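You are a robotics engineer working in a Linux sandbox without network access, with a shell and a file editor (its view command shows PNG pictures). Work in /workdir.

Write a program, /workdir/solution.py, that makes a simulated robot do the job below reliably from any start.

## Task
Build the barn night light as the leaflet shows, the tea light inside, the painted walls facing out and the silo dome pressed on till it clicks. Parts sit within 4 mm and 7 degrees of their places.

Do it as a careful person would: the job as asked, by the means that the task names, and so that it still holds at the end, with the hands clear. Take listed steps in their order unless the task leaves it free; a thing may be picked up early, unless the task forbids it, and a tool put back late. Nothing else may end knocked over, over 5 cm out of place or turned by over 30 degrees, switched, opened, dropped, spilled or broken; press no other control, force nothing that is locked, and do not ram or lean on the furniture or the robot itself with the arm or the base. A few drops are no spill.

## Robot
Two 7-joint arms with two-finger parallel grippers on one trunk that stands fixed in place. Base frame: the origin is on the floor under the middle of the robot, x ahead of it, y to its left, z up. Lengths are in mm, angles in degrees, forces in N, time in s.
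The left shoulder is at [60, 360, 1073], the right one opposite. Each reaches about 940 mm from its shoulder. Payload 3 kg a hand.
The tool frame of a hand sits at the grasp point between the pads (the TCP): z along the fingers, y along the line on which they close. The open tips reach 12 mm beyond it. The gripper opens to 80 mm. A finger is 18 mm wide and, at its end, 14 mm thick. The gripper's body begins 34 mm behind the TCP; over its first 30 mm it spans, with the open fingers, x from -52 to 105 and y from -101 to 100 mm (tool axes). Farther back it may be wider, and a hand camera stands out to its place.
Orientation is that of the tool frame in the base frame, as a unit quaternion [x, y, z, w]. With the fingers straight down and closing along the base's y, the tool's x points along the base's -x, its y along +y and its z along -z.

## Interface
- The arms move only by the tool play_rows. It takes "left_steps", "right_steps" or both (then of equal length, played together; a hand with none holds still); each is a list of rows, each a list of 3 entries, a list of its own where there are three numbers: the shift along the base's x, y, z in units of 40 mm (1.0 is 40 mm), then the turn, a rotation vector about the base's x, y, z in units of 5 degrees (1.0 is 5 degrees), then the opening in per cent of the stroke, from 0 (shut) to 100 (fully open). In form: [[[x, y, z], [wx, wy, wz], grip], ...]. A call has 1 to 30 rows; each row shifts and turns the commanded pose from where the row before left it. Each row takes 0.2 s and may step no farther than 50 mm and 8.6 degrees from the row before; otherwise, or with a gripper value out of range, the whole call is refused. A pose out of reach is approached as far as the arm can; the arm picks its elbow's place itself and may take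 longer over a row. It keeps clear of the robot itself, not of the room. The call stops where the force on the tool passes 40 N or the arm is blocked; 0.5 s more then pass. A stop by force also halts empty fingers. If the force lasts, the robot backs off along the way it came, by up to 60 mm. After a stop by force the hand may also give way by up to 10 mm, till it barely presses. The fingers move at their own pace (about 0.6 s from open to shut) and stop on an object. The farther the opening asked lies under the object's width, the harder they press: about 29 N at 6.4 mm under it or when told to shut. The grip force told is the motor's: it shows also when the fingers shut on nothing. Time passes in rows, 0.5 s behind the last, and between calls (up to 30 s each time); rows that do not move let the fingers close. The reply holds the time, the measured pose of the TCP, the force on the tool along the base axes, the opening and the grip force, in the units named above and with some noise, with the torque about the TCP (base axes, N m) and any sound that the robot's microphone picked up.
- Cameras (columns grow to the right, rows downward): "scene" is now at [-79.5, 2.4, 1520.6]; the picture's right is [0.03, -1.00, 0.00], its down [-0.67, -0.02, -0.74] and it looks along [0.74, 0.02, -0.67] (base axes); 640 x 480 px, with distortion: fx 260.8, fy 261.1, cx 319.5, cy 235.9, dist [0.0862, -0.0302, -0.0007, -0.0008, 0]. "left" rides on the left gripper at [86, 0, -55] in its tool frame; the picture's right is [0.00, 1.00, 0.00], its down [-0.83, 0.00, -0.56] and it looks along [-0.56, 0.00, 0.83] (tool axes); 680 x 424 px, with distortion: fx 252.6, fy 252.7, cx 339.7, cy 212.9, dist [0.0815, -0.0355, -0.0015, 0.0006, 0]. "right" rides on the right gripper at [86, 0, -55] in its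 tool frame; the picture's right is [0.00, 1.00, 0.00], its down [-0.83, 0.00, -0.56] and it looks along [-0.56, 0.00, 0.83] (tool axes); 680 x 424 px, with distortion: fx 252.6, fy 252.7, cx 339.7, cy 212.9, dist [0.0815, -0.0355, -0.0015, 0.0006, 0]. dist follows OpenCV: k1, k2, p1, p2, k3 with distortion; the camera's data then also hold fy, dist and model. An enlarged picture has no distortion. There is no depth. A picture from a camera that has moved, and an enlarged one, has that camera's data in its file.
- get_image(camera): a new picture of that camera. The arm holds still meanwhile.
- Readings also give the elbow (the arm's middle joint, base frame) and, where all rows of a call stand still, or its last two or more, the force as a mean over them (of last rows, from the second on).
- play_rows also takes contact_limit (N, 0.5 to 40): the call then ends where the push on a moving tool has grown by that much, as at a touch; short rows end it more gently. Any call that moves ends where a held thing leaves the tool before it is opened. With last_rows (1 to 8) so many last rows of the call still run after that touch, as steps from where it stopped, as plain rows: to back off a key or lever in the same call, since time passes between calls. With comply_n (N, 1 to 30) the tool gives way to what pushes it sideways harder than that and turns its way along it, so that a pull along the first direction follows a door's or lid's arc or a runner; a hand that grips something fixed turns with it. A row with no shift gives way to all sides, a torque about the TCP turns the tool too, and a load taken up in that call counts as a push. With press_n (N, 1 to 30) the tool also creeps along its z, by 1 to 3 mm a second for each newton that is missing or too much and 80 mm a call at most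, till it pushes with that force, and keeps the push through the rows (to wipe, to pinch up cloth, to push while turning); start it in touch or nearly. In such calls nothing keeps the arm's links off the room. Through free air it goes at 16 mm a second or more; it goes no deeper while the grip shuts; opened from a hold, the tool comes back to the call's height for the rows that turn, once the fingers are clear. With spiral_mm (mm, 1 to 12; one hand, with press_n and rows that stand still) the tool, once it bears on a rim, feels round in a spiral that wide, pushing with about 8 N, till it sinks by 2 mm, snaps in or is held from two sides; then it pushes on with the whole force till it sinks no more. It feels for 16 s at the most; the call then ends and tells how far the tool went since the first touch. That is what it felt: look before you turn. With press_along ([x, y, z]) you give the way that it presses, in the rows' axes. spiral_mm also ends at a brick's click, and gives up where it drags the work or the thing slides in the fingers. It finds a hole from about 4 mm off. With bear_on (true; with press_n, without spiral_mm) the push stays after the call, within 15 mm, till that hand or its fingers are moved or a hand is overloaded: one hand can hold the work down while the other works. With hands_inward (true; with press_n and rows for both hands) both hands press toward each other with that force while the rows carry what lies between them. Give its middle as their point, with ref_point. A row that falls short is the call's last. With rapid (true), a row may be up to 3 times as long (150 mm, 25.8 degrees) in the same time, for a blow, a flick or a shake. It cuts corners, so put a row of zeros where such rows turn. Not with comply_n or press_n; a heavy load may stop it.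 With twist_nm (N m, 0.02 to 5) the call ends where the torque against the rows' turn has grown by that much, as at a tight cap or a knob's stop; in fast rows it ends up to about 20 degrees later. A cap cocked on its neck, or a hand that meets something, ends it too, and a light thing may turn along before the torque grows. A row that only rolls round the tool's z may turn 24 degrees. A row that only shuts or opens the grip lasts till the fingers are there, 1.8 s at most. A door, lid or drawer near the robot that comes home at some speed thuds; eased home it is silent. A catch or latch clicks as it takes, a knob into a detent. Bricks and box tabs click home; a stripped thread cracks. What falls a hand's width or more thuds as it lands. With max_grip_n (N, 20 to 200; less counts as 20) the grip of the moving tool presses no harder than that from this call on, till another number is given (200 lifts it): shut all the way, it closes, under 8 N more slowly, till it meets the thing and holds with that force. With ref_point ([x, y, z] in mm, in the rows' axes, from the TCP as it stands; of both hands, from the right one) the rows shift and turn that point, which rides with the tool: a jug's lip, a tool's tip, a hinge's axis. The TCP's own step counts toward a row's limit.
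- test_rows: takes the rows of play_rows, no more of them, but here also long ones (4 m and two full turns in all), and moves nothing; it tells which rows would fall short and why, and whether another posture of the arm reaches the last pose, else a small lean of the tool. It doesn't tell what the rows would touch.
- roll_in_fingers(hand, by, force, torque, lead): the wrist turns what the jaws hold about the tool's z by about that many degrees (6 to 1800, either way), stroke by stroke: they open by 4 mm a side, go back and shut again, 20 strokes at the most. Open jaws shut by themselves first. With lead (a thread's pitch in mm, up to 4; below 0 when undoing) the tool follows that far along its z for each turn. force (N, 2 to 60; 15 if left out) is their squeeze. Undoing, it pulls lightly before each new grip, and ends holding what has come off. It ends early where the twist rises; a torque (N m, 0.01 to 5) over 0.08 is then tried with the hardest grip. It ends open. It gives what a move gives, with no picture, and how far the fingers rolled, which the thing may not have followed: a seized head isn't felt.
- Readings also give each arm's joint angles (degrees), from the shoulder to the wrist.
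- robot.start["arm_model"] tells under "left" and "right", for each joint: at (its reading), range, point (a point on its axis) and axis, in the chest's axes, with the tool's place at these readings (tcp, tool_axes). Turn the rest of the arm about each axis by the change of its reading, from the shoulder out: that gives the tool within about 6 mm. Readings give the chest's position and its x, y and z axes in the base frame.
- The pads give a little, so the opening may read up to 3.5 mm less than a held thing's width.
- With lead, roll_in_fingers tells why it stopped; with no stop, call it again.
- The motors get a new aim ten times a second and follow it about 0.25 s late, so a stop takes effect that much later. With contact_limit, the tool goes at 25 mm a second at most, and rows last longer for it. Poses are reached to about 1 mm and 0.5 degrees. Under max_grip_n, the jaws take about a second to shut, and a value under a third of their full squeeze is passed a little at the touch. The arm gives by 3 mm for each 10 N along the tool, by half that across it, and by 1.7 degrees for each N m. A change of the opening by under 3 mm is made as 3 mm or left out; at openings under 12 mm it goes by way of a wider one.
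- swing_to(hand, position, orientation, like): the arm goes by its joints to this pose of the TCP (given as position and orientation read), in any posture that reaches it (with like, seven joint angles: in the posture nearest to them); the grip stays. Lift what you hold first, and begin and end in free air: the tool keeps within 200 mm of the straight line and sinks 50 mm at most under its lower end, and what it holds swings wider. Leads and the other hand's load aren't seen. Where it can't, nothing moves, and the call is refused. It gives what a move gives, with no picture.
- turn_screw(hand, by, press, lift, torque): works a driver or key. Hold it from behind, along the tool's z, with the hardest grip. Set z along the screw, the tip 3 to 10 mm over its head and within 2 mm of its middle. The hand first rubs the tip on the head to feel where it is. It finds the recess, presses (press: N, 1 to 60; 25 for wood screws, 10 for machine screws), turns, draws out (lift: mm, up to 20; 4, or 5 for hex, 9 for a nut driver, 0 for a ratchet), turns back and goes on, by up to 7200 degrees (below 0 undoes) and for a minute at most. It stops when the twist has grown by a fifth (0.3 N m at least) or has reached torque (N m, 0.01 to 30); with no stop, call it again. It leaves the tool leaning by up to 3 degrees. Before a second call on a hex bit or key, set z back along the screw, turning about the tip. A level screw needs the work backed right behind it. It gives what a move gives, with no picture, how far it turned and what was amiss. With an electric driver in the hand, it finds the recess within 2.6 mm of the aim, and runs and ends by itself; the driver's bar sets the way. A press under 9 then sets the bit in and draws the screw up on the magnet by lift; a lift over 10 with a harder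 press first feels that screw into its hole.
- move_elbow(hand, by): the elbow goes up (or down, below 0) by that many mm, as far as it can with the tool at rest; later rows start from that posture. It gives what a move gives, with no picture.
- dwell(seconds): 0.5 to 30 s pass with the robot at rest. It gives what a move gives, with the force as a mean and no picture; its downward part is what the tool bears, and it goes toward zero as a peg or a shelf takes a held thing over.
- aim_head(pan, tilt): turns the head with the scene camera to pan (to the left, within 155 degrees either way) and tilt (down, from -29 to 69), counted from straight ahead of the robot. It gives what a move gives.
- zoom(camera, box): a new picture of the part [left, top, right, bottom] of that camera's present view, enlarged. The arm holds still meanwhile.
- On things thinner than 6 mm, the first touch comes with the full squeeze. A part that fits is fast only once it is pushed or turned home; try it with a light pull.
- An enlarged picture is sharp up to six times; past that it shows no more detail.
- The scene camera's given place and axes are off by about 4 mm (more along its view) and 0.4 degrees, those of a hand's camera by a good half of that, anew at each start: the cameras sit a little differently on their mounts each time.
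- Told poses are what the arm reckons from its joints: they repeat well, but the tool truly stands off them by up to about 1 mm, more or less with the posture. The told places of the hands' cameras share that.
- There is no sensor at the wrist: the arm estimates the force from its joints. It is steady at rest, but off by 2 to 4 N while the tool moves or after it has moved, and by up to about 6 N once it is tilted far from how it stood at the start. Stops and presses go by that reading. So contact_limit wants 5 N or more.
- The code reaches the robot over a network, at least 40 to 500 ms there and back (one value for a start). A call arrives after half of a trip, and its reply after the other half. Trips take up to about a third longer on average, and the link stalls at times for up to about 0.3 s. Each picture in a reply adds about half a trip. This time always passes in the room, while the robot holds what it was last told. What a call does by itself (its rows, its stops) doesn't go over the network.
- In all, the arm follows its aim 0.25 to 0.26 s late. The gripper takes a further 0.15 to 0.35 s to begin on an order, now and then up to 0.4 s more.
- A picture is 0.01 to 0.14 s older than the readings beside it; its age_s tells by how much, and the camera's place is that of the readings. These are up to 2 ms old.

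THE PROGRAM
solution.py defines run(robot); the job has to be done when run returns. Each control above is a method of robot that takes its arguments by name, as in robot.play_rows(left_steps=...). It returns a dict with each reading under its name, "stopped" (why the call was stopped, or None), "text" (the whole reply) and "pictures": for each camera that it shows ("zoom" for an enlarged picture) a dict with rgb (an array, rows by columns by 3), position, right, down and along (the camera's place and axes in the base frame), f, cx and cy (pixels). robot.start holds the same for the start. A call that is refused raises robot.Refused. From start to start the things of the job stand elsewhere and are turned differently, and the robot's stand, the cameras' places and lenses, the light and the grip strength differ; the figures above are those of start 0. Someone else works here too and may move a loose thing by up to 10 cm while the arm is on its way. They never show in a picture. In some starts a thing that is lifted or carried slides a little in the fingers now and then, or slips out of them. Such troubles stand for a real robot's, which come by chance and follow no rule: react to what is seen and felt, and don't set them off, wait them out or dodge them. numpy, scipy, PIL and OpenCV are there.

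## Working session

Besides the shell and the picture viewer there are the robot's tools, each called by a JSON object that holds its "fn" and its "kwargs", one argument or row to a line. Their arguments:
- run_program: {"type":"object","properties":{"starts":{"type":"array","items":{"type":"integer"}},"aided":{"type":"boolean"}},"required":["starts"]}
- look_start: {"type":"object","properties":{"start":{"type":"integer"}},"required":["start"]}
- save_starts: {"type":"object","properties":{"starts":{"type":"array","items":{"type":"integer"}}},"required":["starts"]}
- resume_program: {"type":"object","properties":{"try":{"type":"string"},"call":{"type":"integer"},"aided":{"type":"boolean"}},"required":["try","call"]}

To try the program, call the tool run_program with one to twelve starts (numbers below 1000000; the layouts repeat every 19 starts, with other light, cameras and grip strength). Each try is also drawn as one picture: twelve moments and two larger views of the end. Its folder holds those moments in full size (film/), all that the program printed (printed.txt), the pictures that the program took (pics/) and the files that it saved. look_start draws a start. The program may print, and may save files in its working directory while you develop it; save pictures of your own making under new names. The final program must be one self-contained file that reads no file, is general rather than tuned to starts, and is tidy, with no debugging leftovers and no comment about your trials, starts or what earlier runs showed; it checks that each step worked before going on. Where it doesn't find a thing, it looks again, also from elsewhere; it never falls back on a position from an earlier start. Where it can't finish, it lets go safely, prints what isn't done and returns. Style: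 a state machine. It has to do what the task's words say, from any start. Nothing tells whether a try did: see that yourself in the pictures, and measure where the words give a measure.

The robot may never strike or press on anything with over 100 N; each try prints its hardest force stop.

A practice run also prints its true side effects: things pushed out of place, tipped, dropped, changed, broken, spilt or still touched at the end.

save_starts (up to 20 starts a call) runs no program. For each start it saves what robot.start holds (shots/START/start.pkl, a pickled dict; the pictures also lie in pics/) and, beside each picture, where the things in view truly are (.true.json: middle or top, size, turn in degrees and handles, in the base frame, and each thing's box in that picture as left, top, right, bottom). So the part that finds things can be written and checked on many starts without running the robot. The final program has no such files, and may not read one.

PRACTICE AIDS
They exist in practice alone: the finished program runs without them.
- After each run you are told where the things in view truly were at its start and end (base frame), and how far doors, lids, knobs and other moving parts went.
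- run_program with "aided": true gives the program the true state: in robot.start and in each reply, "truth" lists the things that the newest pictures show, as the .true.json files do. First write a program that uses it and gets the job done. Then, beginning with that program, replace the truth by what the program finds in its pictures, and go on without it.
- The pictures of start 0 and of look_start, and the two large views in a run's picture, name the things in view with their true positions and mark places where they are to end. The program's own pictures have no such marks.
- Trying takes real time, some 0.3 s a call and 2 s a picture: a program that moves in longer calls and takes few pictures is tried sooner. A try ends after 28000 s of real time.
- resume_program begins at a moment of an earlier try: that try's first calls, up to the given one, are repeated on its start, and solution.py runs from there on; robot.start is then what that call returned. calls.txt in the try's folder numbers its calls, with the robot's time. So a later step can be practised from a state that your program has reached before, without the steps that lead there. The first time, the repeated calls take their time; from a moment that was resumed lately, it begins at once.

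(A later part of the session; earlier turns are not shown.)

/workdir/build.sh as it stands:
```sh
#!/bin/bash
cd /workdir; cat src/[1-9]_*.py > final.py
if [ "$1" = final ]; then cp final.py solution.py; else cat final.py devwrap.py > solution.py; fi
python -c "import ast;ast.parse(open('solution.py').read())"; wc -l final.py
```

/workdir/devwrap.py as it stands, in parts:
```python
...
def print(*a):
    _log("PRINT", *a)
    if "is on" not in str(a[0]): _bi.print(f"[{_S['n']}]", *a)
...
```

{"fn": "run_program", "kwargs": {
  "starts": [114,115,116,117,118,119,120,121,122,123,124,125]
}}

```text
start 114: the program ran to its end; ended at 1083 s after 510 calls; force stops 0; side effects: none; picture: runs/033_start114/film.png
truly, at the start (base frame, mm): barn base board middle [803.0, 5.0, 801.0], turned -101.0 degrees; barn gable middle [842.0, 392.0, 802.0], turned -98.0 degrees; barn gable middle [824.0, 265.0, 802.0], turned -98.0 degrees; barn side wall middle [772.0, 401.0, 780.0], turned -98.0 degrees; barn side wall middle [755.0, 275.0, 780.0], turned -98.0 degrees; plywood pine middle [708.0, 447.0, 791.0], turned -98.0 degrees; plywood pine middle [681.0, 248.0, 791.0], turned -98.0 degrees; plywood sunflower middle [699.0, 379.0, 782.0], turned -98.0 degrees; plywood sunflower middle [690.0, 316.0, 782.0], turned -98.0 degrees; picket fence middle [641.0, 437.0, 772.0], turned -98.0 degrees; picket fence middle [619.0, 275.0, 772.0], turned -98.0 degrees; battery tea light middle [650.0, 13.0, 757.0], turned -92.0 degrees; barn roof middle [928.0, -264.0, 777.0], turned -87.0 degrees; cupola middle [629.0, 112.0, 754.0], turned -85.0 degrees; heart finial middle [630.0, 356.0, 768.0], turned -98.0 degrees; silo ring middle [646.0, -196.0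, 755.0], turned -85.0 degrees
truly, at the end (base frame, mm): barn base board middle [668.0, 64.0, 801.0], turned -99.0 degrees; barn gable middle [739.0, 88.0, 806.0], turned 80.0 degrees; barn gable middle [652.0, 102.0, 806.0], turned -100.0 degrees; barn side wall middle [702.0, 138.0, 784.0], turned 170.0 degrees; barn side wall middle [688.0, 51.0, 784.0], turned -9.0 degrees; plywood pine middle [746.0, 181.0, 795.0], turned -99.0 degrees; plywood pine middle [703.0, -78.0, 795.0], turned -99.0 degrees; plywood sunflower middle [676.0, 190.0, 786.0], turned -99.0 degrees; plywood sunflower middle [633.0, -60.0, 786.0], turned -100.0 degrees; picket fence middle [590.0, 0.0, 776.0], turned -99.0 degrees; picket fence middle [621.0, 188.0, 776.0], turned -99.0 degrees; battery tea light middle [696.0, 95.0, 775.0], turned -13.0 degrees; barn roof middle [695.0, 95.0, 848.0], turned -100.0 degrees; cupola middle [695.0, 96.0, 890.0], turned -100.0 degrees; heart finial middle [695.0, 96.0, 914.0], turned -100.0 degrees; silo ring middle [686.0, -18.0, 777.0], turned -51.0 degrees
The tea light is on the board.
The front gable is on the board.
The back gable is on the board.
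The left wall is on the board.
The right wall is on the board.
The roof is on the board.
The cupola is on the roof.
The heart is on the cupola.
The lower white ring is on the board.
The red ring is on the board.
The upper white ring is on the board.
The dome is on the board.
The left sunflower is on the board.
The right sunflower is on the board.
The right pine is on the board.
The left pine is on the board.
The left fence is on the board.
The right fence is on the board.
All parts are on.

start 115: the program ran to its end; ended at 1298 s after 596 calls; force stops 0; side effects: none; picture: runs/033_start115/film.png
truly, at the start (base frame, mm): barn base board middle [776.0, -32.0, 801.0], turned -104.0 degrees; barn gable middle [838.0, 434.0, 802.0], turned -72.0 degrees; barn gable middle [879.0, 312.0, 802.0], turned -72.0 degrees; barn side wall middle [772.0, 412.0, 780.0], turned -72.0 degrees; barn side wall middle [812.0, 290.0, 780.0], turned -72.0 degrees; plywood pine middle [694.0, 424.0, 791.0], turned -72.0 degrees; plywood pine middle [757.0, 234.0, 791.0], turned -72.0 degrees; plywood sunflower middle [715.0, 359.0, 782.0], turned -72.0 degrees; plywood sunflower middle [736.0, 298.0, 782.0], turned -72.0 degrees; picket fence middle [638.0, 386.0, 772.0], turned -72.0 degrees; picket fence middle [690.0, 230.0, 772.0], turned -72.0 degrees; battery tea light middle [592.0, -27.0, 757.0], turned -120.0 degrees; barn roof middle [863.0, -307.0, 777.0], turned -82.0 degrees; cupola middle [620.0, 73.0, 754.0], turned -114.0 degrees; heart finial middle [664.0, 308.0, 768.0], turned -72.0 degrees; silo ring middle [617.0, -265.0, 755.0], turned -97.0 degrees
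truly, at the end (base frame, mm): barn base board middle [631.0, 27.0, 801.0], turned -96.0 degrees; barn gable middle [701.0, 55.0, 806.0], turned 84.0 degrees; barn gable middle [613.0, 65.0, 806.0], turned -96.0 degrees; barn side wall middle [662.0, 104.0, 784.0], turned 174.0 degrees; barn side wall middle [652.0, 16.0, 784.0], turned -6.0 degrees; plywood pine middle [702.0, 149.0, 795.0], turned -96.0 degrees; plywood pine middle [675.0, -112.0, 795.0], turned -96.0 degrees; plywood sunflower middle [633.0, 153.0, 786.0], turned -96.0 degrees; plywood sunflower middle [604.0, -99.0, 786.0], turned -96.0 degrees; picket fence middle [558.0, -40.0, 776.0], turned -96.0 degrees; picket fence middle [578.0, 149.0, 776.0], turned -96.0 degrees; battery tea light middle [658.0, 60.0, 775.0], turned 159.0 degrees; barn roof middle [658.0, 60.0, 848.0], turned -96.0 degrees; cupola middle [657.0, 60.0, 890.0], turned -97.0 degrees; heart finial middle [657.0, 60.0, 914.0], turned -97.0 degrees; silo ring middle [655.0, -53.0, 777.0], turned -59.0 degrees
The tea light is on the board.
The front gable is on the board.
Trouble: the cupola faces another way
The back gable is on the board.
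The left wall is on the board.
The right wall is on the board.
The roof is on the board.
The cupola is on the roof.
The heart is on the cupola.
The lower white ring is on the board.
The red ring is on the board.
The upper white ring is on the board.
The dome is on the board.
The left sunflower is on the board.
The right sunflower is on the board.
The right pine is on the board.
The left pine is on the board.
The left fence is on the board.
The right fence is on the board.
All parts are on.

start 116: the program ran to its end; ended at 1424 s after 680 calls; force stops 0; side effects: none; picture: runs/033_start116/film.png
truly, at the start (base frame, mm): barn base board middle [764.0, -34.0, 801.0], turned -89.0 degrees; barn gable middle [816.0, 376.0, 802.0], turned -96.0 degrees; barn gable middle [803.0, 248.0, 802.0], turned -96.0 degrees; barn side wall middle [746.0, 382.0, 780.0], turned -96.0 degrees; barn side wall middle [734.0, 255.0, 780.0], turned -96.0 degrees; plywood pine middle [680.0, 425.0, 791.0], turned -96.0 degrees; plywood pine middle [661.0, 226.0, 791.0], turned -96.0 degrees; plywood sunflower middle [673.0, 357.0, 782.0], turned -96.0 degrees; plywood sunflower middle [667.0, 294.0, 782.0], turned -96.0 degrees; picket fence middle [614.0, 413.0, 772.0], turned -96.0 degrees; picket fence middle [598.0, 250.0, 772.0], turned -96.0 degrees; battery tea light middle [607.0, -44.0, 757.0], turned -66.0 degrees; barn roof middle [891.0, -310.0, 777.0], turned -77.0 degrees; cupola middle [632.0, 152.0, 754.0], turned -120.0 degrees; heart finial middle [606.0, 332.0, 768.0], turned -96.0 degrees; silo ring middle [603.0, -171.0, 755.0], turned -66.0 degrees
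truly, at the end (base frame, mm): barn base board middle [645.0, 40.0, 801.0], turned -95.0 degrees; barn gable middle [714.0, 69.0, 806.0], turned 84.0 degrees; barn gable middle [627.0, 77.0, 806.0], turned -95.0 degrees; barn side wall middle [674.0, 117.0, 784.0], turned 174.0 degrees; barn side wall middle [666.0, 29.0, 784.0], turned -6.0 degrees; plywood pine middle [715.0, 162.0, 795.0], turned -95.0 degrees; plywood pine middle [690.0, -99.0, 795.0], turned -96.0 degrees; plywood sunflower middle [645.0, 165.0, 786.0], turned -95.0 degrees; plywood sunflower middle [619.0, -86.0, 786.0], turned -96.0 degrees; picket fence middle [572.0, -29.0, 776.0], turned -95.0 degrees; picket fence middle [591.0, 161.0, 776.0], turned -95.0 degrees; battery tea light middle [671.0, 72.0, 775.0], turned 4.0 degrees; barn roof middle [671.0, 73.0, 848.0], turned -95.0 degrees; cupola middle [671.0, 74.0, 890.0], turned -96.0 degrees; heart finial middle [671.0, 74.0, 914.0], turned -96.0 degrees; silo ring middle [670.0, -41.0, 777.0], turned -25.0 degrees
The tea light is on the board.
The front gable is on the board.
The back gable is on the board.
The left wall is on the board.
The right wall is on the board.
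The roof is on the board.
The cupola is on the roof.
The heart is on the cupola.
The lower white ring is on the board.
The red ring is on the board.
The upper white ring is on the board.
The dome is on the board.
Trouble: the left hand is losing its hold
Trouble: the left sunflower does not go in
The left sunflower is on the board.
The right sunflower is on the board.
The right pine is on the board.
The left pine is on the board.
The left fence is on the board.
The right fence is on the board.
All parts are on.

start 117: the program ran to its end; ended at 1095 s after 505 calls; force stops 0; side effects: none; picture: runs/033_start117/film.png
truly, at the start (base frame, mm): barn base board middle [775.0, 23.0, 801.0], turned -97.0 degrees; barn gable middle [859.0, 478.0, 802.0], turned -66.0 degrees; barn gable middle [911.0, 361.0, 802.0], turned -66.0 degrees; barn side wall middle [795.0, 450.0, 780.0], turned -66.0 degrees; barn side wall middle [847.0, 333.0, 780.0], turned -66.0 degrees; plywood pine middle [717.0, 454.0, 791.0], turned -66.0 degrees; plywood pine middle [798.0, 272.0, 791.0], turned -66.0 degrees; plywood sunflower middle [744.0, 392.0, 782.0], turned -66.0 degrees; plywood sunflower middle [770.0, 334.0, 782.0], turned -66.0 degrees; picket fence middle [665.0, 412.0, 772.0], turned -66.0 degrees; picket fence middle [731.0, 262.0, 772.0], turned -66.0 degrees; battery tea light middle [624.0, -102.0, 757.0], turned -78.0 degrees; barn roof middle [845.0, -256.0, 777.0], turned -64.0 degrees; cupola middle [629.0, 34.0, 754.0], turned -81.0 degrees; heart finial middle [698.0, 337.0, 768.0], turned -66.0 degrees; silo ring middle [605.0, -207.0, 755.0], turned -53.0 degrees
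truly, at the end (base frame, mm): barn base board middle [691.0, 44.0, 801.0], turned -113.0 degrees; barn gable middle [766.0, 51.0, 806.0], turned 67.0 degrees; barn gable middle [685.0, 86.0, 806.0], turned -114.0 degrees; barn side wall middle [743.0, 108.0, 784.0], turned 157.0 degrees; barn side wall middle [708.0, 27.0, 784.0], turned -23.0 degrees; plywood pine middle [795.0, 139.0, 795.0], turned -113.0 degrees; plywood pine middle [691.0, -101.0, 795.0], turned -114.0 degrees; plywood sunflower middle [730.0, 164.0, 786.0], turned -113.0 degrees; plywood sunflower middle [628.0, -67.0, 786.0], turned -113.0 degrees; picket fence middle [601.0, 2.0, 776.0], turned -114.0 degrees; picket fence middle [677.0, 176.0, 776.0], turned -114.0 degrees; barn roof middle [726.0, 68.0, 848.0], turned -113.0 degrees; cupola middle [725.0, 68.0, 890.0], turned -113.0 degrees; heart finial middle [725.0, 68.0, 914.0], turned -113.0 degrees; silo ring middle [689.0, -40.0, 837.0], turned -47.0 degrees; silo ring middle [690.0, -40.0, 807.0], turned -68.0 degrees
The tea light is on the board.
The front gable is on the board.
The back gable is on the board.
The left wall is on the board.
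The right wall is on the board.
The roof is on the board.
The cupola is on the roof.
The heart is on the cupola.
The lower white ring is on the board.
The red ring is on the board.
The upper white ring is on the board.
The dome is on the board.
The left sunflower is on the board.
The right sunflower is on the board.
The right pine is on the board.
The left pine is on the board.
The left fence is on the board.
The right fence is on the board.
All parts are on.

start 118: the program ran to its end; ended at 1563 s after 703 calls; force stops 0; side effects: none; picture: runs/033_start118/film.png
truly, at the start (base frame, mm): barn base board middle [823.0, 68.0, 801.0], turned -66.0 degrees; barn gable middle [908.0, 465.0, 802.0], turned -94.0 degrees; barn gable middle [899.0, 337.0, 802.0], turned -94.0 degrees; barn side wall middle [838.0, 469.0, 780.0], turned -94.0 degrees; barn side wall middle [829.0, 341.0, 780.0], turned -94.0 degrees; plywood pine middle [770.0, 510.0, 791.0], turned -94.0 degrees; plywood pine middle [757.0, 310.0, 791.0], turned -94.0 degrees; plywood sunflower middle [766.0, 442.0, 782.0], turned -94.0 degrees; plywood sunflower middle [762.0, 378.0, 782.0], turned -94.0 degrees; picket fence middle [704.0, 496.0, 772.0], turned -94.0 degrees; picket fence middle [694.0, 332.0, 772.0], turned -94.0 degrees; battery tea light middle [585.0, 25.0, 757.0], turned -89.0 degrees; barn roof middle [846.0, -227.0, 777.0], turned -82.0 degrees; cupola middle [610.0, 216.0, 754.0], turned -95.0 degrees; heart finial middle [699.0, 414.0, 768.0], turned -94.0 degrees; silo ring middle [630.0, -194.0, 755.0], turned -80.0 degrees
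truly, at the end (base frame, mm): barn base board middle [674.0, 116.0, 801.0], turned -85.0 degrees; barn gable middle [737.0, 157.0, 806.0], turned 95.0 degrees; barn gable middle [649.0, 149.0, 806.0], turned -85.0 degrees; barn side wall middle [689.0, 196.0, 784.0], turned -175.0 degrees; barn side wall middle [697.0, 109.0, 784.0], turned 5.0 degrees; plywood pine middle [720.0, 248.0, 795.0], turned -85.0 degrees; plywood pine middle [744.0, -13.0, 795.0], turned -85.0 degrees; plywood sunflower middle [651.0, 239.0, 786.0], turned -85.0 degrees; plywood sunflower middle [672.0, -13.0, 786.0], turned -85.0 degrees; picket fence middle [615.0, 35.0, 776.0], turned -85.0 degrees; picket fence middle [598.0, 224.0, 776.0], turned -84.0 degrees; battery tea light middle [694.0, 152.0, 775.0], turned -8.0 degrees; barn roof middle [693.0, 153.0, 848.0], turned -85.0 degrees; cupola middle [694.0, 153.0, 890.0], turned -85.0 degrees; heart finial middle [694.0, 153.0, 914.0], turned -85.0 degrees; silo ring middle [713.0, 40.0, 777.0], turned -30.0 degrees
The tea light is on the board.
The front gable is on the board.
The back gable is on the board.
The left wall is on the board.
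Trouble: stopped in row 6 (left hand): the held thing left the tool; the commanded pose is now the measured one
The right wall is on the board.
The roof is on the board.
The cupola is on the roof.
The heart is on the cupola.
The lower white ring is on the board.
The red ring is on the board.
The upper white ring is on the board.
The dome is on the board.
The left sunflower is on the board.
The right sunflower is on the board.
The right pine is on the board.
The left pine is on the board.
The left fence is on the board.
Trouble: the right fence does not go in
Trouble: the fingers missed the right fence
The right fence is on the board.
All parts are on.

start 119: the program ran to its end; ended at 1481 s after 608 calls; force stops 0; side effects: none; picture: runs/033_start119/film.png
truly, at the start (base frame, mm): barn base board middle [844.0, 81.0, 801.0], turned -106.0 degrees; barn gable middle [809.0, 471.0, 802.0], turned -88.0 degrees; barn gable middle [813.0, 343.0, 802.0], turned -88.0 degrees; barn side wall middle [739.0, 469.0, 780.0], turned -88.0 degrees; barn side wall middle [743.0, 341.0, 780.0], turned -88.0 degrees; plywood pine middle [668.0, 502.0, 791.0], turned -88.0 degrees; plywood pine middle [674.0, 302.0, 791.0], turned -88.0 degrees; plywood sunflower middle [670.0, 434.0, 782.0], turned -88.0 degrees; plywood sunflower middle [672.0, 370.0, 782.0], turned -88.0 degrees; picket fence middle [604.0, 482.0, 772.0], turned -88.0 degrees; picket fence middle [609.0, 318.0, 772.0], turned -88.0 degrees; battery tea light middle [621.0, -29.0, 757.0], turned -118.0 degrees; barn roof middle [896.0, -213.0, 777.0], turned -95.0 degrees; cupola middle [634.0, 151.0, 754.0], turned -102.0 degrees; heart finial middle [606.0, 400.0, 768.0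], turned -88.0 degrees; silo ring middle [623.0, -147.0, 755.0], turned -108.0 degrees
truly, at the end (base frame, mm): barn base board middle [716.0, 101.0, 801.0], turned -111.0 degrees; barn gable middle [790.0, 110.0, 806.0], turned 69.0 degrees; barn gable middle [707.0, 141.0, 806.0], turned -111.0 degrees; barn side wall middle [765.0, 167.0, 784.0], turned 158.0 degrees; barn side wall middle [733.0, 85.0, 784.0], turned -21.0 degrees; plywood pine middle [816.0, 199.0, 795.0], turned 69.0 degrees; plywood pine middle [721.0, -45.0, 795.0], turned -111.0 degrees; plywood sunflower middle [749.0, 222.0, 786.0], turned -111.0 degrees; plywood sunflower middle [657.0, -13.0, 786.0], turned -111.0 degrees; picket fence middle [627.0, 55.0, 776.0], turned -111.0 degrees; picket fence middle [696.0, 232.0, 776.0], turned -111.0 degrees; battery tea light middle [749.0, 125.0, 775.0], turned -34.0 degrees; barn roof middle [750.0, 125.0, 848.0], turned -111.0 degrees; cupola middle [750.0, 126.0, 890.0], turned -111.0 degrees; heart finial middle [750.0, 126.0, 914.0], turned -110.0 degrees; silo ring middle [717.0, 16.0, 777.0], turned -130.0 degrees
The tea light is on the board.
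The front gable is on the board.
The back gable is on the board.
The left wall is on the board.
The right wall is on the board.
The roof is on the board.
The cupola is on the roof.
The heart is on the cupola.
The lower white ring is on the board.
The red ring is on the board.
Trouble: stopped in row 5 (right hand): the held thing left the tool; the commanded pose is now the measured one
The upper white ring is on the board.
The dome is on the board.
The left sunflower is on the board.
The right sunflower is on the board.
The right pine is on the board.
Trouble: stopped in row 9 (left hand): the held thing left the tool; the commanded pose is now the measured one
The left pine is on the board.
The left fence is on the board.
The right fence is on the board.
All parts are on.

start 120: the program ran to its end; ended at 1334 s after 538 calls; force stops 0; side effects: none; picture: runs/033_start120/film.png
truly, at the start (base frame, mm): barn base board middle [809.0, 30.0, 801.0], turned -82.0 degrees; barn gable middle [835.0, 425.0, 802.0], turned -89.0 degrees; barn gable middle [837.0, 297.0, 802.0], turned -89.0 degrees; barn side wall middle [765.0, 424.0, 780.0], turned -89.0 degrees; barn side wall middle [767.0, 296.0, 780.0], turned -89.0 degrees; plywood pine middle [694.0, 458.0, 791.0], turned -89.0 degrees; plywood pine middle [698.0, 258.0, 791.0], turned -89.0 degrees; plywood sunflower middle [695.0, 390.0, 782.0], turned -89.0 degrees; plywood sunflower middle [697.0, 326.0, 782.0], turned -89.0 degrees; picket fence middle [629.0, 439.0, 772.0], turned -89.0 degrees; picket fence middle [633.0, 275.0, 772.0], turned -89.0 degrees; battery tea light middle [645.0, -113.0, 757.0], turned -95.0 degrees; barn roof middle [865.0, -289.0, 777.0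], turned -94.0 degrees; cupola middle [650.0, 107.0, 754.0], turned -69.0 degrees; heart finial middle [631.0, 357.0, 768.0], turned -89.0 degrees; silo ring middle [602.0, -190.0, 755.0], turned -123.0 degrees
truly, at the end (base frame, mm): barn base board middle [654.0, 69.0, 801.0], turned -88.0 degrees; barn gable middle [719.0, 106.0, 806.0], turned 92.0 degrees; barn gable middle [631.0, 103.0, 806.0], turned -88.0 degrees; barn side wall middle [674.0, 149.0, 784.0], turned -178.0 degrees; barn side wall middle [677.0, 61.0, 784.0], turned 2.0 degrees; plywood pine middle [708.0, 199.0, 795.0], turned -88.0 degrees; plywood pine middle [716.0, -63.0, 795.0], turned -88.0 degrees; plywood sunflower middle [638.0, 194.0, 786.0], turned -88.0 degrees; plywood sunflower middle [644.0, -59.0, 786.0], turned -88.0 degrees; picket fence middle [591.0, -8.0, 776.0], turned -88.0 degrees; picket fence middle [585.0, 182.0, 776.0], turned -88.0 degrees; battery tea light middle [676.0, 104.0, 775.0], turned -122.0 degrees; barn roof middle [676.0, 105.0, 848.0], turned -88.0 degrees; cupola middle [676.0, 104.0, 890.0], turned -89.0 degrees; heart finial middle [676.0, 104.0, 914.0], turned -89.0 degrees; silo ring middle [689.0, -8.0, 837.0], turned -84.0 degrees
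The tea light is on the board.
The front gable is on the board.
Trouble: the cupola faces another way
The back gable is on the board.
The left wall is on the board.
The right wall is on the board.
The roof is on the board.
The cupola is on the roof.
The heart is on the cupola.
The lower white ring is on the board.
The red ring is on the board.
Trouble: stopped in row 6 (left hand): the held thing left the tool; the commanded pose is now the measured one
The upper white ring is on the board.
The dome is on the board.
The left sunflower is on the board.
The right sunflower is on the board.
The right pine is on the board.
The left pine is on the board.
The left fence is on the board.
The right fence is on the board.
All parts are on.

start 121: the program ran to its end; ended at 1034 s after 519 calls; force stops 0; side effects: none; picture: runs/033_start121/film.png
truly, at the start (base frame, mm): barn base board middle [811.0, -53.0, 801.0], turned -99.0 degrees; barn gable middle [848.0, 334.0, 802.0], turned -99.0 degrees; barn gable middle [828.0, 208.0, 802.0], turned -99.0 degrees; barn side wall middle [779.0, 345.0, 780.0], turned -99.0 degrees; barn side wall middle [758.0, 219.0, 780.0], turned -99.0 degrees; plywood pine middle [716.0, 392.0, 791.0], turned -99.0 degrees; plywood pine middle [684.0, 195.0, 791.0], turned -99.0 degrees; plywood sunflower middle [705.0, 325.0, 782.0], turned -99.0 degrees; plywood sunflower middle [694.0, 262.0, 782.0], turned -99.0 degrees; picket fence middle [649.0, 385.0, 772.0], turned -99.0 degrees; picket fence middle [622.0, 223.0, 772.0], turned -99.0 degrees; battery tea light middle [655.0, -92.0, 757.0], turned -64.0 degrees; barn roof middle [822.0, -310.0, 777.0], turned -101.0 degrees; cupola middle [687.0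, 123.0, 754.0], turned -95.0 degrees; heart finial middle [635.0, 304.0, 768.0], turned -99.0 degrees; silo ring middle [627.0, -263.0, 755.0], turned -111.0 degrees
truly, at the end (base frame, mm): barn base board middle [634.0, 18.0, 801.0], turned -99.0 degrees; barn gable middle [705.0, 41.0, 806.0], turned 81.0 degrees; barn gable middle [618.0, 56.0, 806.0], turned -100.0 degrees; barn side wall middle [669.0, 92.0, 784.0], turned 171.0 degrees; barn side wall middle [654.0, 5.0, 784.0], turned -9.0 degrees; plywood pine middle [712.0, 135.0, 795.0], turned -99.0 degrees; plywood pine middle [670.0, -124.0, 795.0], turned -99.0 degrees; plywood sunflower middle [643.0, 143.0, 786.0], turned -99.0 degrees; plywood sunflower middle [600.0, -106.0, 786.0], turned -99.0 degrees; picket fence middle [557.0, -46.0, 776.0], turned -99.0 degrees; picket fence middle [588.0, 142.0, 776.0], turned -100.0 degrees; battery tea light middle [662.0, 48.0, 775.0], turned 44.0 degrees; barn roof middle [663.0, 49.0, 848.0], turned -100.0 degrees; cupola middle [662.0, 48.0, 890.0], turned -100.0 degrees; heart finial middle [662.0, 48.0, 914.0], turned -100.0 degrees; silo ring middle [654.0, -65.0, 837.0], turned -90.0 degrees
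Trouble: the tea light is not where it was
The tea light is on the board.
The front gable is on the board.
The back gable is on the board.
The left wall is on the board.
The right wall is on the board.
The roof is on the board.
The cupola is on the roof.
The heart is on the cupola.
The lower white ring is on the board.
The red ring is on the board.
The upper white ring is on the board.
The dome is on the board.
The left sunflower is on the board.
The right sunflower is on the board.
The right pine is on the board.
The left pine is on the board.
The left fence is on the board.
The right fence is on the board.
All parts are on.

start 122: the program ran to its end; ended at 1870 s after 722 calls; force stops 0; side effects: none; picture: runs/033_start122/film.png
truly, at the start (base frame, mm): barn base board middle [775.0, 13.0, 801.0], turned -90.0 degrees; barn gable middle [904.0, 429.0, 802.0], turned -98.0 degrees; barn gable middle [887.0, 302.0, 802.0], turned -98.0 degrees; barn side wall middle [835.0, 438.0, 780.0], turned -98.0 degrees; barn side wall middle [818.0, 311.0, 780.0], turned -98.0 degrees; plywood pine middle [770.0, 483.0, 791.0], turned -98.0 degrees; plywood pine middle [744.0, 285.0, 791.0], turned -98.0 degrees; plywood sunflower middle [761.0, 415.0, 782.0], turned -98.0 degrees; plywood sunflower middle [753.0, 352.0, 782.0], turned -98.0 degrees; picket fence middle [703.0, 473.0, 772.0], turned -98.0 degrees; picket fence middle [682.0, 311.0, 772.0], turned -98.0 degrees; battery tea light middle [597.0, 17.0, 757.0], turned -110.0 degrees; barn roof middle [894.0, -254.0, 777.0], turned -65.0 degrees; cupola middle [641.0, 139.0, 754.0], turned -100.0 degrees; heart finial middle [693.0, 392.0, 768.0], turned -98.0 degrees;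 silo ring middle [615.0, -130.0, 755.0], turned -79.0 degrees
truly, at the end (base frame, mm): barn base board middle [684.0, 76.0, 801.0], turned -102.0 degrees; barn gable middle [756.0, 96.0, 806.0], turned 77.0 degrees; barn gable middle [670.0, 115.0, 806.0], turned -103.0 degrees; barn side wall middle [723.0, 148.0, 784.0], turned 167.0 degrees; barn side wall middle [704.0, 62.0, 784.0], turned -13.0 degrees; plywood pine middle [769.0, 188.0, 795.0], turned -102.0 degrees; plywood pine middle [712.0, -68.0, 795.0], turned -103.0 degrees; plywood sunflower middle [699.0, 201.0, 786.0], turned -102.0 degrees; plywood sunflower middle [643.0, -46.0, 786.0], turned -102.0 degrees; picket fence middle [604.0, 16.0, 776.0], turned -102.0 degrees; picket fence middle [645.0, 202.0, 776.0], turned -103.0 degrees; battery tea light middle [714.0, 104.0, 775.0], turned -32.0 degrees; barn roof middle [714.0, 105.0, 848.0], turned -102.0 degrees; cupola middle [714.0, 105.0, 890.0], turned -103.0 degrees; heart finial middle [714.0, 104.0, 914.0], turned -103.0 degrees; silo ring middle [699.0, -7.0, 837.0], turned -62.0 degrees
The tea light is on the board.
The front gable is on the board.
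Trouble: the fingers met something at the back gable
The back gable is on the board.
Trouble: stopped in row 5 (left hand): the held thing left the tool; the commanded pose is now the measured one
The left wall is on the board.
The right wall is on the board.
The roof is on the board.
The cupola is on the roof.
The heart is on the cupola.
The lower white ring is on the board.
The red ring is on the board.
The upper white ring is on the board.
The dome is on the board.
The left sunflower is on the board.
The right sunflower is on the board.
The right pine is on the board.
Trouble: stopped in row 10 (left hand): the held thing left the tool; the commanded pose is now the measured one
The left pine is on the board.
The left fence is on the board.
The right fence is on the board.
All parts are on.

start 123: the program ran to its end; ended at 1400 s after 586 calls; force stops 0; side effects: none; picture: runs/033_start123/film.png
truly, at the start (base frame, mm): barn base board middle [780.0, -14.0, 801.0], turned -92.0 degrees; barn gable middle [970.0, 350.0, 802.0], turned -106.0 degrees; barn gable middle [935.0, 227.0, 802.0], turned -106.0 degrees; barn side wall middle [903.0, 370.0, 780.0], turned -106.0 degrees; barn side wall middle [867.0, 247.0, 780.0], turned -106.0 degrees; plywood pine middle [846.0, 424.0, 791.0], turned -106.0 degrees; plywood pine middle [790.0, 232.0, 791.0], turned -106.0 degrees; plywood sunflower middle [827.0, 358.0, 782.0], turned -106.0 degrees; plywood sunflower middle [809.0, 297.0, 782.0], turned -106.0 degrees; picket fence middle [778.0, 424.0, 772.0], turned -106.0 degrees; picket fence middle [733.0, 267.0, 772.0], turned -106.0 degrees; battery tea light middle [625.0, -63.0, 757.0], turned -123.0 degrees; barn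 roof middle [862.0, -284.0, 777.0], turned -105.0 degrees; cupola middle [633.0, 31.0, 754.0], turned -91.0 degrees; heart finial middle [755.0, 346.0, 768.0], turned -106.0 degrees; silo ring middle [621.0, -217.0, 755.0], turned -62.0 degrees
truly, at the end (base frame, mm): barn base board middle [656.0, 49.0, 801.0], turned -99.0 degrees; barn gable middle [726.0, 73.0, 806.0], turned 80.0 degrees; barn gable middle [639.0, 87.0, 806.0], turned -99.0 degrees; barn side wall middle [690.0, 124.0, 784.0], turned 170.0 degrees; barn side wall middle [676.0, 37.0, 784.0], turned -9.0 degrees; plywood pine middle [733.0, 166.0, 795.0], turned -99.0 degrees; plywood pine middle [691.0, -92.0, 795.0], turned -99.0 degrees; plywood sunflower middle [664.0, 175.0, 786.0], turned -99.0 degrees; plywood sunflower middle [622.0, -75.0, 786.0], turned -99.0 degrees; picket fence middle [579.0, -15.0, 776.0], turned -99.0 degrees; picket fence middle [609.0, 173.0, 776.0], turned -99.0 degrees; battery tea light middle [684.0, 80.0, 775.0], turned 167.0 degrees; barn roof middle [684.0, 80.0, 848.0], turned -99.0 degrees; cupola middle [684.0, 81.0, 890.0], turned -100.0 degrees; heart finial middle [684.0, 80.0, 914.0], turned -100.0 degrees; silo ring middle [675.0, -33.0, 777.0], turned -25.0 degrees
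The tea light is on the board.
The front gable is on the board.
The back gable is on the board.
The left wall is on the board.
The right wall is on the board.
The roof is on the board.
Trouble: stopped in row 5 (right hand): the held thing left the tool; the commanded pose is now the measured one
The cupola is on the roof.
The heart is on the cupola.
The lower white ring is on the board.
The red ring is on the board.
The upper white ring is on the board.
The dome is on the board.
The left sunflower is on the board.
The right sunflower is on the board.
The right pine is on the board.
Trouble: stopped in row 6 (left hand): the held thing left the tool; the commanded pose is now the measured one
The left pine is on the board.
The left fence is on the board.
Trouble: stopped in row 8 (left hand): the held thing left the tool; the commanded pose is now the measured one
The right fence is on the board.
All parts are on.

start 124: the program ran to its end; ended at 1079 s after 530 calls; force stops 0; side effects: none; picture: runs/033_start124/film.png
truly, at the start (base frame, mm): barn base board middle [811.0, -72.0, 801.0], turned -114.0 degrees; barn gable middle [856.0, 316.0, 802.0], turned -97.0 degrees; barn gable middle [840.0, 189.0, 802.0], turned -97.0 degrees; barn side wall middle [787.0, 325.0, 780.0], turned -97.0 degrees; barn side wall middle [771.0, 198.0, 780.0], turned -97.0 degrees; plywood pine middle [722.0, 370.0, 791.0], turned -97.0 degrees; plywood pine middle [697.0, 171.0, 791.0], turned -97.0 degrees; plywood sunflower middle [713.0, 302.0, 782.0], turned -97.0 degrees; plywood sunflower middle [705.0, 239.0, 782.0], turned -97.0 degrees; picket fence middle [655.0, 360.0, 772.0], turned -97.0 degrees; picket fence middle [635.0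, 197.0, 772.0], turned -97.0 degrees; battery tea light middle [593.0, -116.0, 757.0], turned -98.0 degrees; barn roof middle [817.0, -380.0, 777.0], turned -95.0 degrees; cupola middle [610.0, -59.0, 754.0], turned -117.0 degrees; heart finial middle [645.0, 278.0, 768.0], turned -97.0 degrees; silo ring middle [593.0, -236.0, 755.0], turned -86.0 degrees
truly, at the end (base frame, mm): barn base board middle [667.0, -23.0, 801.0], turned -122.0 degrees; barn gable middle [742.0, -28.0, 806.0], turned 58.0 degrees; barn gable middle [667.0, 19.0, 806.0], turned -122.0 degrees; barn side wall middle [727.0, 33.0, 784.0], turned 148.0 degrees; barn side wall middle [681.0, -42.0, 784.0], turned -32.0 degrees; plywood pine middle [784.0, 55.0, 795.0], turned -122.0 degrees; plywood pine middle [646.0, -167.0, 795.0], turned -122.0 degrees; plywood sunflower middle [723.0, 90.0, 786.0], turned -122.0 degrees; plywood sunflower middle [588.0, -124.0, 786.0], turned -122.0 degrees; picket fence middle [572.0, -52.0, 776.0], turned -122.0 degrees; picket fence middle [672.0, 110.0, 776.0], turned -122.0 degrees; battery tea light middle [705.0, -5.0, 775.0], turned 170.0 degrees; barn roof middle [705.0, -5.0, 848.0], turned -122.0 degrees; cupola middle [705.0, -4.0, 890.0], turned -122.0 degrees; heart finial middle [705.0, -4.0, 914.0], turned -122.0 degrees; silo ring middle [653.0, -106.0, 777.0], turned -74.0 degrees
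The tea light is on the board.
Trouble: the cupola faces another way
The front gable is on the board.
The back gable is on the board.
The left wall is on the board.
The right wall is on the board.
The roof is on the board.
The cupola is on the roof.
The heart is on the cupola.
The lower white ring is on the board.
The red ring is on the board.
The upper white ring is on the board.
The dome is on the board.
The left sunflower is on the board.
The right sunflower is on the board.
The right pine is on the board.
The left pine is on the board.
The left fence is on the board.
The right fence is on the board.
All parts are on.

start 125: the program ran to its end; ended at 1214 s after 558 calls; force stops 0; side effects: none; picture: runs/033_start125/film.png
truly, at the start (base frame, mm): barn base board middle [783.0, 52.0, 801.0], turned -78.0 degrees; barn gable middle [818.0, 432.0, 802.0], turned -101.0 degrees; barn gable middle [794.0, 307.0, 802.0], turned -101.0 degrees; barn side wall middle [750.0, 446.0, 780.0], turned -101.0 degrees; barn side wall middle [725.0, 320.0, 780.0], turned -101.0 degrees; plywood pine middle [688.0, 495.0, 791.0], turned -101.0 degrees; plywood pine middle [649.0, 298.0, 791.0], turned -101.0 degrees; plywood sunflower middle [675.0, 428.0, 782.0], turned -101.0 degrees; plywood sunflower middle [663.0, 365.0, 782.0], turned -101.0 degrees; picket fence middle [621.0, 489.0, 772.0], turned -101.0 degrees; picket fence middle [589.0, 329.0, 772.0], turned -101.0 degrees; battery tea light middle [611.0, 11.0, 757.0], turned -97.0 degrees; barn roof middle [926.0, -205.0, 777.0], turned -100.0 degrees; cupola middle [592.0, 86.0, 754.0], turned -90.0 degrees; heart finial middle [605.0, 409.0, 768.0], turned -101.0 degrees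; silo ring middle [593.0, -165.0, 755.0], turned -122.0 degrees
truly, at the end (base frame, mm): barn base board middle [668.0, 91.0, 801.0], turned -91.0 degrees; barn gable middle [735.0, 125.0, 806.0], turned 89.0 degrees; barn gable middle [647.0, 126.0, 806.0], turned -91.0 degrees; barn side wall middle [692.0, 170.0, 784.0], turned 179.0 degrees; barn side wall middle [690.0, 82.0, 784.0], turned -1.0 degrees; plywood pine middle [728.0, 218.0, 795.0], turned -91.0 degrees; plywood pine middle [724.0, -44.0, 795.0], turned -91.0 degrees; plywood sunflower middle [658.0, 216.0, 786.0], turned -91.0 degrees; plywood sunflower middle [652.0, -37.0, 786.0], turned -91.0 degrees; picket fence middle [601.0, 17.0, 776.0], turned -91.0 degrees; picket fence middle [604.0, 207.0, 776.0], turned -91.0 degrees; battery tea light middle [691.0, 125.0, 775.0], turned -98.0 degrees; barn roof middle [691.0, 126.0, 848.0], turned -91.0 degrees; cupola middle [691.0, 126.0, 890.0], turned -91.0 degrees; heart finial middle [691.0, 126.0, 914.0], turned -91.0 degrees; silo ring middle [698.0, 12.0, 777.0], turned -123.0 degrees
The tea light is on the board.
The front gable is on the board.
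The back gable is on the board.
The left wall is on the board.
The right wall is on the board.
The roof is on the board.
The cupola is on the roof.
The heart is on the cupola.
The lower white ring is on the board.
The red ring is on the board.
Trouble: stopped in row 7 (right hand): the held thing left the tool; the commanded pose is now the measured one
The upper white ring is on the board.
The dome is on the board.
The left sunflower is on the board.
The right sunflower is on the board.
The right pine is on the board.
The left pine is on the board.
The left fence is on the board.
The right fence is on the board.
All parts are on.
```

```bash
cd /workdir; cp solution.py solution_v6_final.py; ls runs/033_start119 runs/033_start119/film; ls runs/033_start119/pics | tail -8; tail -5 runs/033_start119/calls.txt | cut -c1-250; grep -c -i "snap\|click" runs/033_start1*/calls.txt; cat pic.py
```

```text
runs/033_start119:
calls.txt
film
film.png
pics
printed.txt
solution.py

runs/033_start119/film:
00_0s.png
01_47s.png
02_108s.png
03_156s.png
04_217s.png
05_338s.png
06_480s.png
07_742s.png
08_882s.png
09_1036s.png
10_1310s.png
11_1481s.png
646_zoom.json
646_zoom.png
658_zoom.json
658_zoom.png
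660_zoom.json
660_zoom.png
666_zoom.json
666_zoom.png
604 1472.4 s play_rows
605 1474.4 s play_rows
606 1474.7 s zoom
607 1479.2 s play_rows
608 1481.0 s swing_to
runs/033_start114/calls.txt:0
runs/033_start115/calls.txt:0
runs/033_start116/calls.txt:0
runs/033_start117/calls.txt:0
runs/033_start118/calls.txt:0
runs/033_start119/calls.txt:0
runs/033_start120/calls.txt:0
runs/033_start121/calls.txt:0
runs/033_start122/calls.txt:0
runs/033_start123/calls.txt:0
runs/033_start124/calls.txt:0
runs/033_start125/calls.txt:0
# pic.py RUN_START:call ... -> m.png with the zoom picture at or after that call
import sys,glob,cv2,numpy as np
from dev import show
ims=[]
for a in sys.argv[1:]:
    n,c=a.split(':');d=(glob.glob('/workdir/keep/%03d_start%s'%(int(n.split('_')[0]),n.split('_')[1]))+glob.glob('/workdir/runs/%03d_start%s'%(int(n.split('_')[0]),n.split('_')[1])))[0]
    zs=[int(l[1:].split()[0]) for l in open(d+'/log.txt') if '] zoom ' in l];i=min(i for i,z in enumerate(zs) if z>=int(c))
    im=cv2.imread(sorted(glob.glob(d+'/pics/*_zoom.png'),key=lambda f:int(f.split('/')[-1].split('_')[0]))[i])[:,:,::-1]
    s=min(680/im.shape[1],424/im.shape[0]);im=cv2.resize(im,None,fx=s,fy=s);o=np.zeros((424,680,3),np.uint8);o[:im.shape[0],:im.shape[1]]=im[:424,:680];ims.append(o);print(zs[i])
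show(ims,2)
```

```bash
cd /workdir && cat > ends.py <<'E'
# last hand pictures of each try of a run -> m.png
import sys,glob,cv2,numpy as np
ims=[]
for d in sorted(glob.glob('runs/%03d_*'%int(sys.argv[1]))):
    fs=sorted(glob.glob(d+'/pics/*_zoom.png'),key=lambda f:int(f.split('/')[-1].split('_')[0]))
    im=cv2.resize(cv2.imread(fs[int(sys.argv[2])]),(510,318));cv2.putText(im,d[-3:],(5,25),0,.8,(0,255,255),2);ims.append(im)
while len(ims)%3: ims.append(ims[0]*0)
cv2.imwrite('m.png',np.vstack([np.hstack(ims[i:i+3]) for i in range(0,len(ims),3)]))
E
python ends.py 33 -3
```

```text
(no output)
```

View /workdir/m.png

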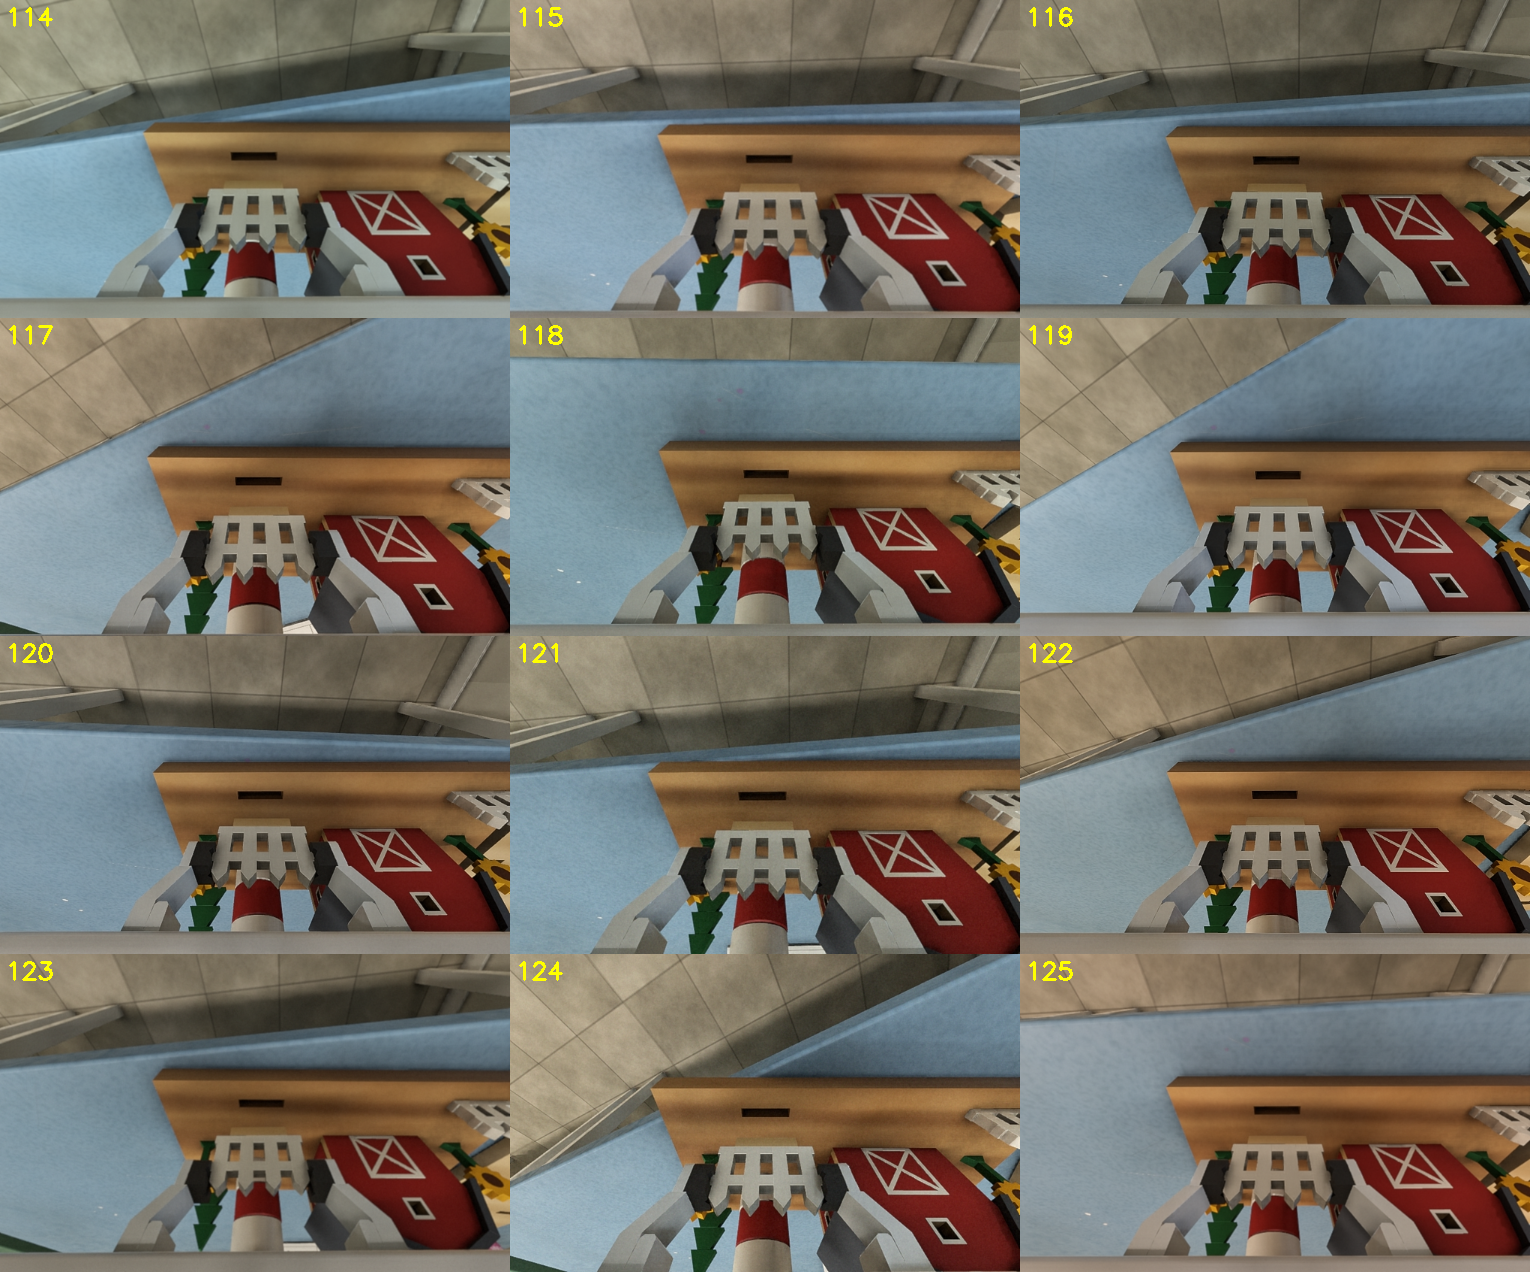

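```bash
cd /workdir && python - <<'E'
import glob,cv2,numpy as np
ims=[]
for d in sorted(glob.glob('runs/033_*')):
    f=sorted(glob.glob(d+'/film/11_*'))[0];im=cv2.imread(f);h,w=im.shape[:2]
    im=cv2.resize(im[int(h*.40):int(h*.66),int(w*.35):int(w*.62)],(510,370),interpolation=cv2.INTER_CUBIC);cv2.putText(im,d[-3:],(5,25),0,.8,(0,255,255),2);ims.append(im)
print(h,w)
cv2.imwrite('m.png',np.vstack([np.hstack(ims[i:i+3]) for i in range(0,len(ims),3)]))
E
```

```text
400 640
```

View /workdir/m.png

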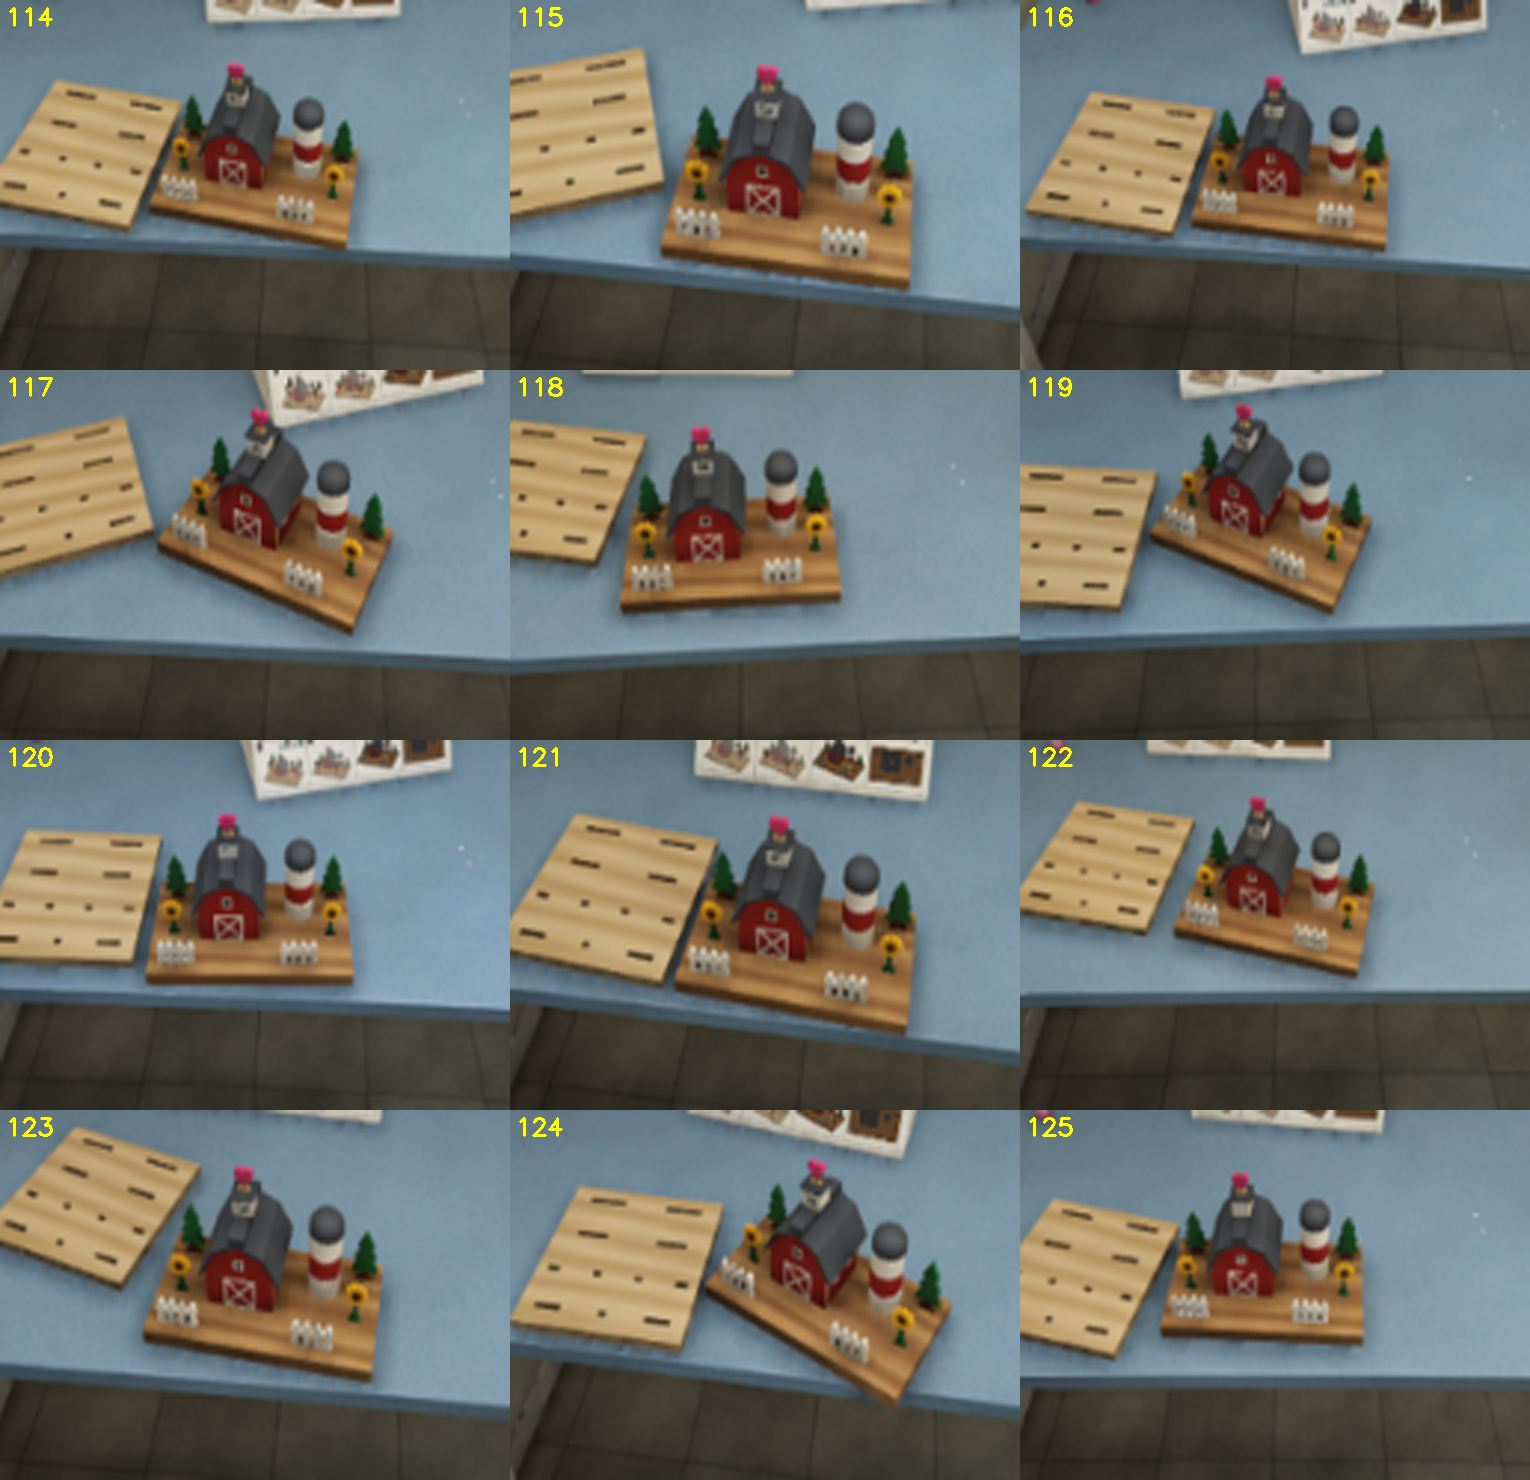

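```bash
cd /workdir && for d in keep/03[012]_*; do echo -n "$(grep -c 'odd.*snap' $d/log.txt) "; done; echo; ./build.sh
```

```text
1 1 1 1 1 1 1 1 1 1 1 1 1 1 1 1 1 1 1 1 1 0 1 1 1 1 1 1 1 1 1 1 1 1 1 1 
2136 final.py
```

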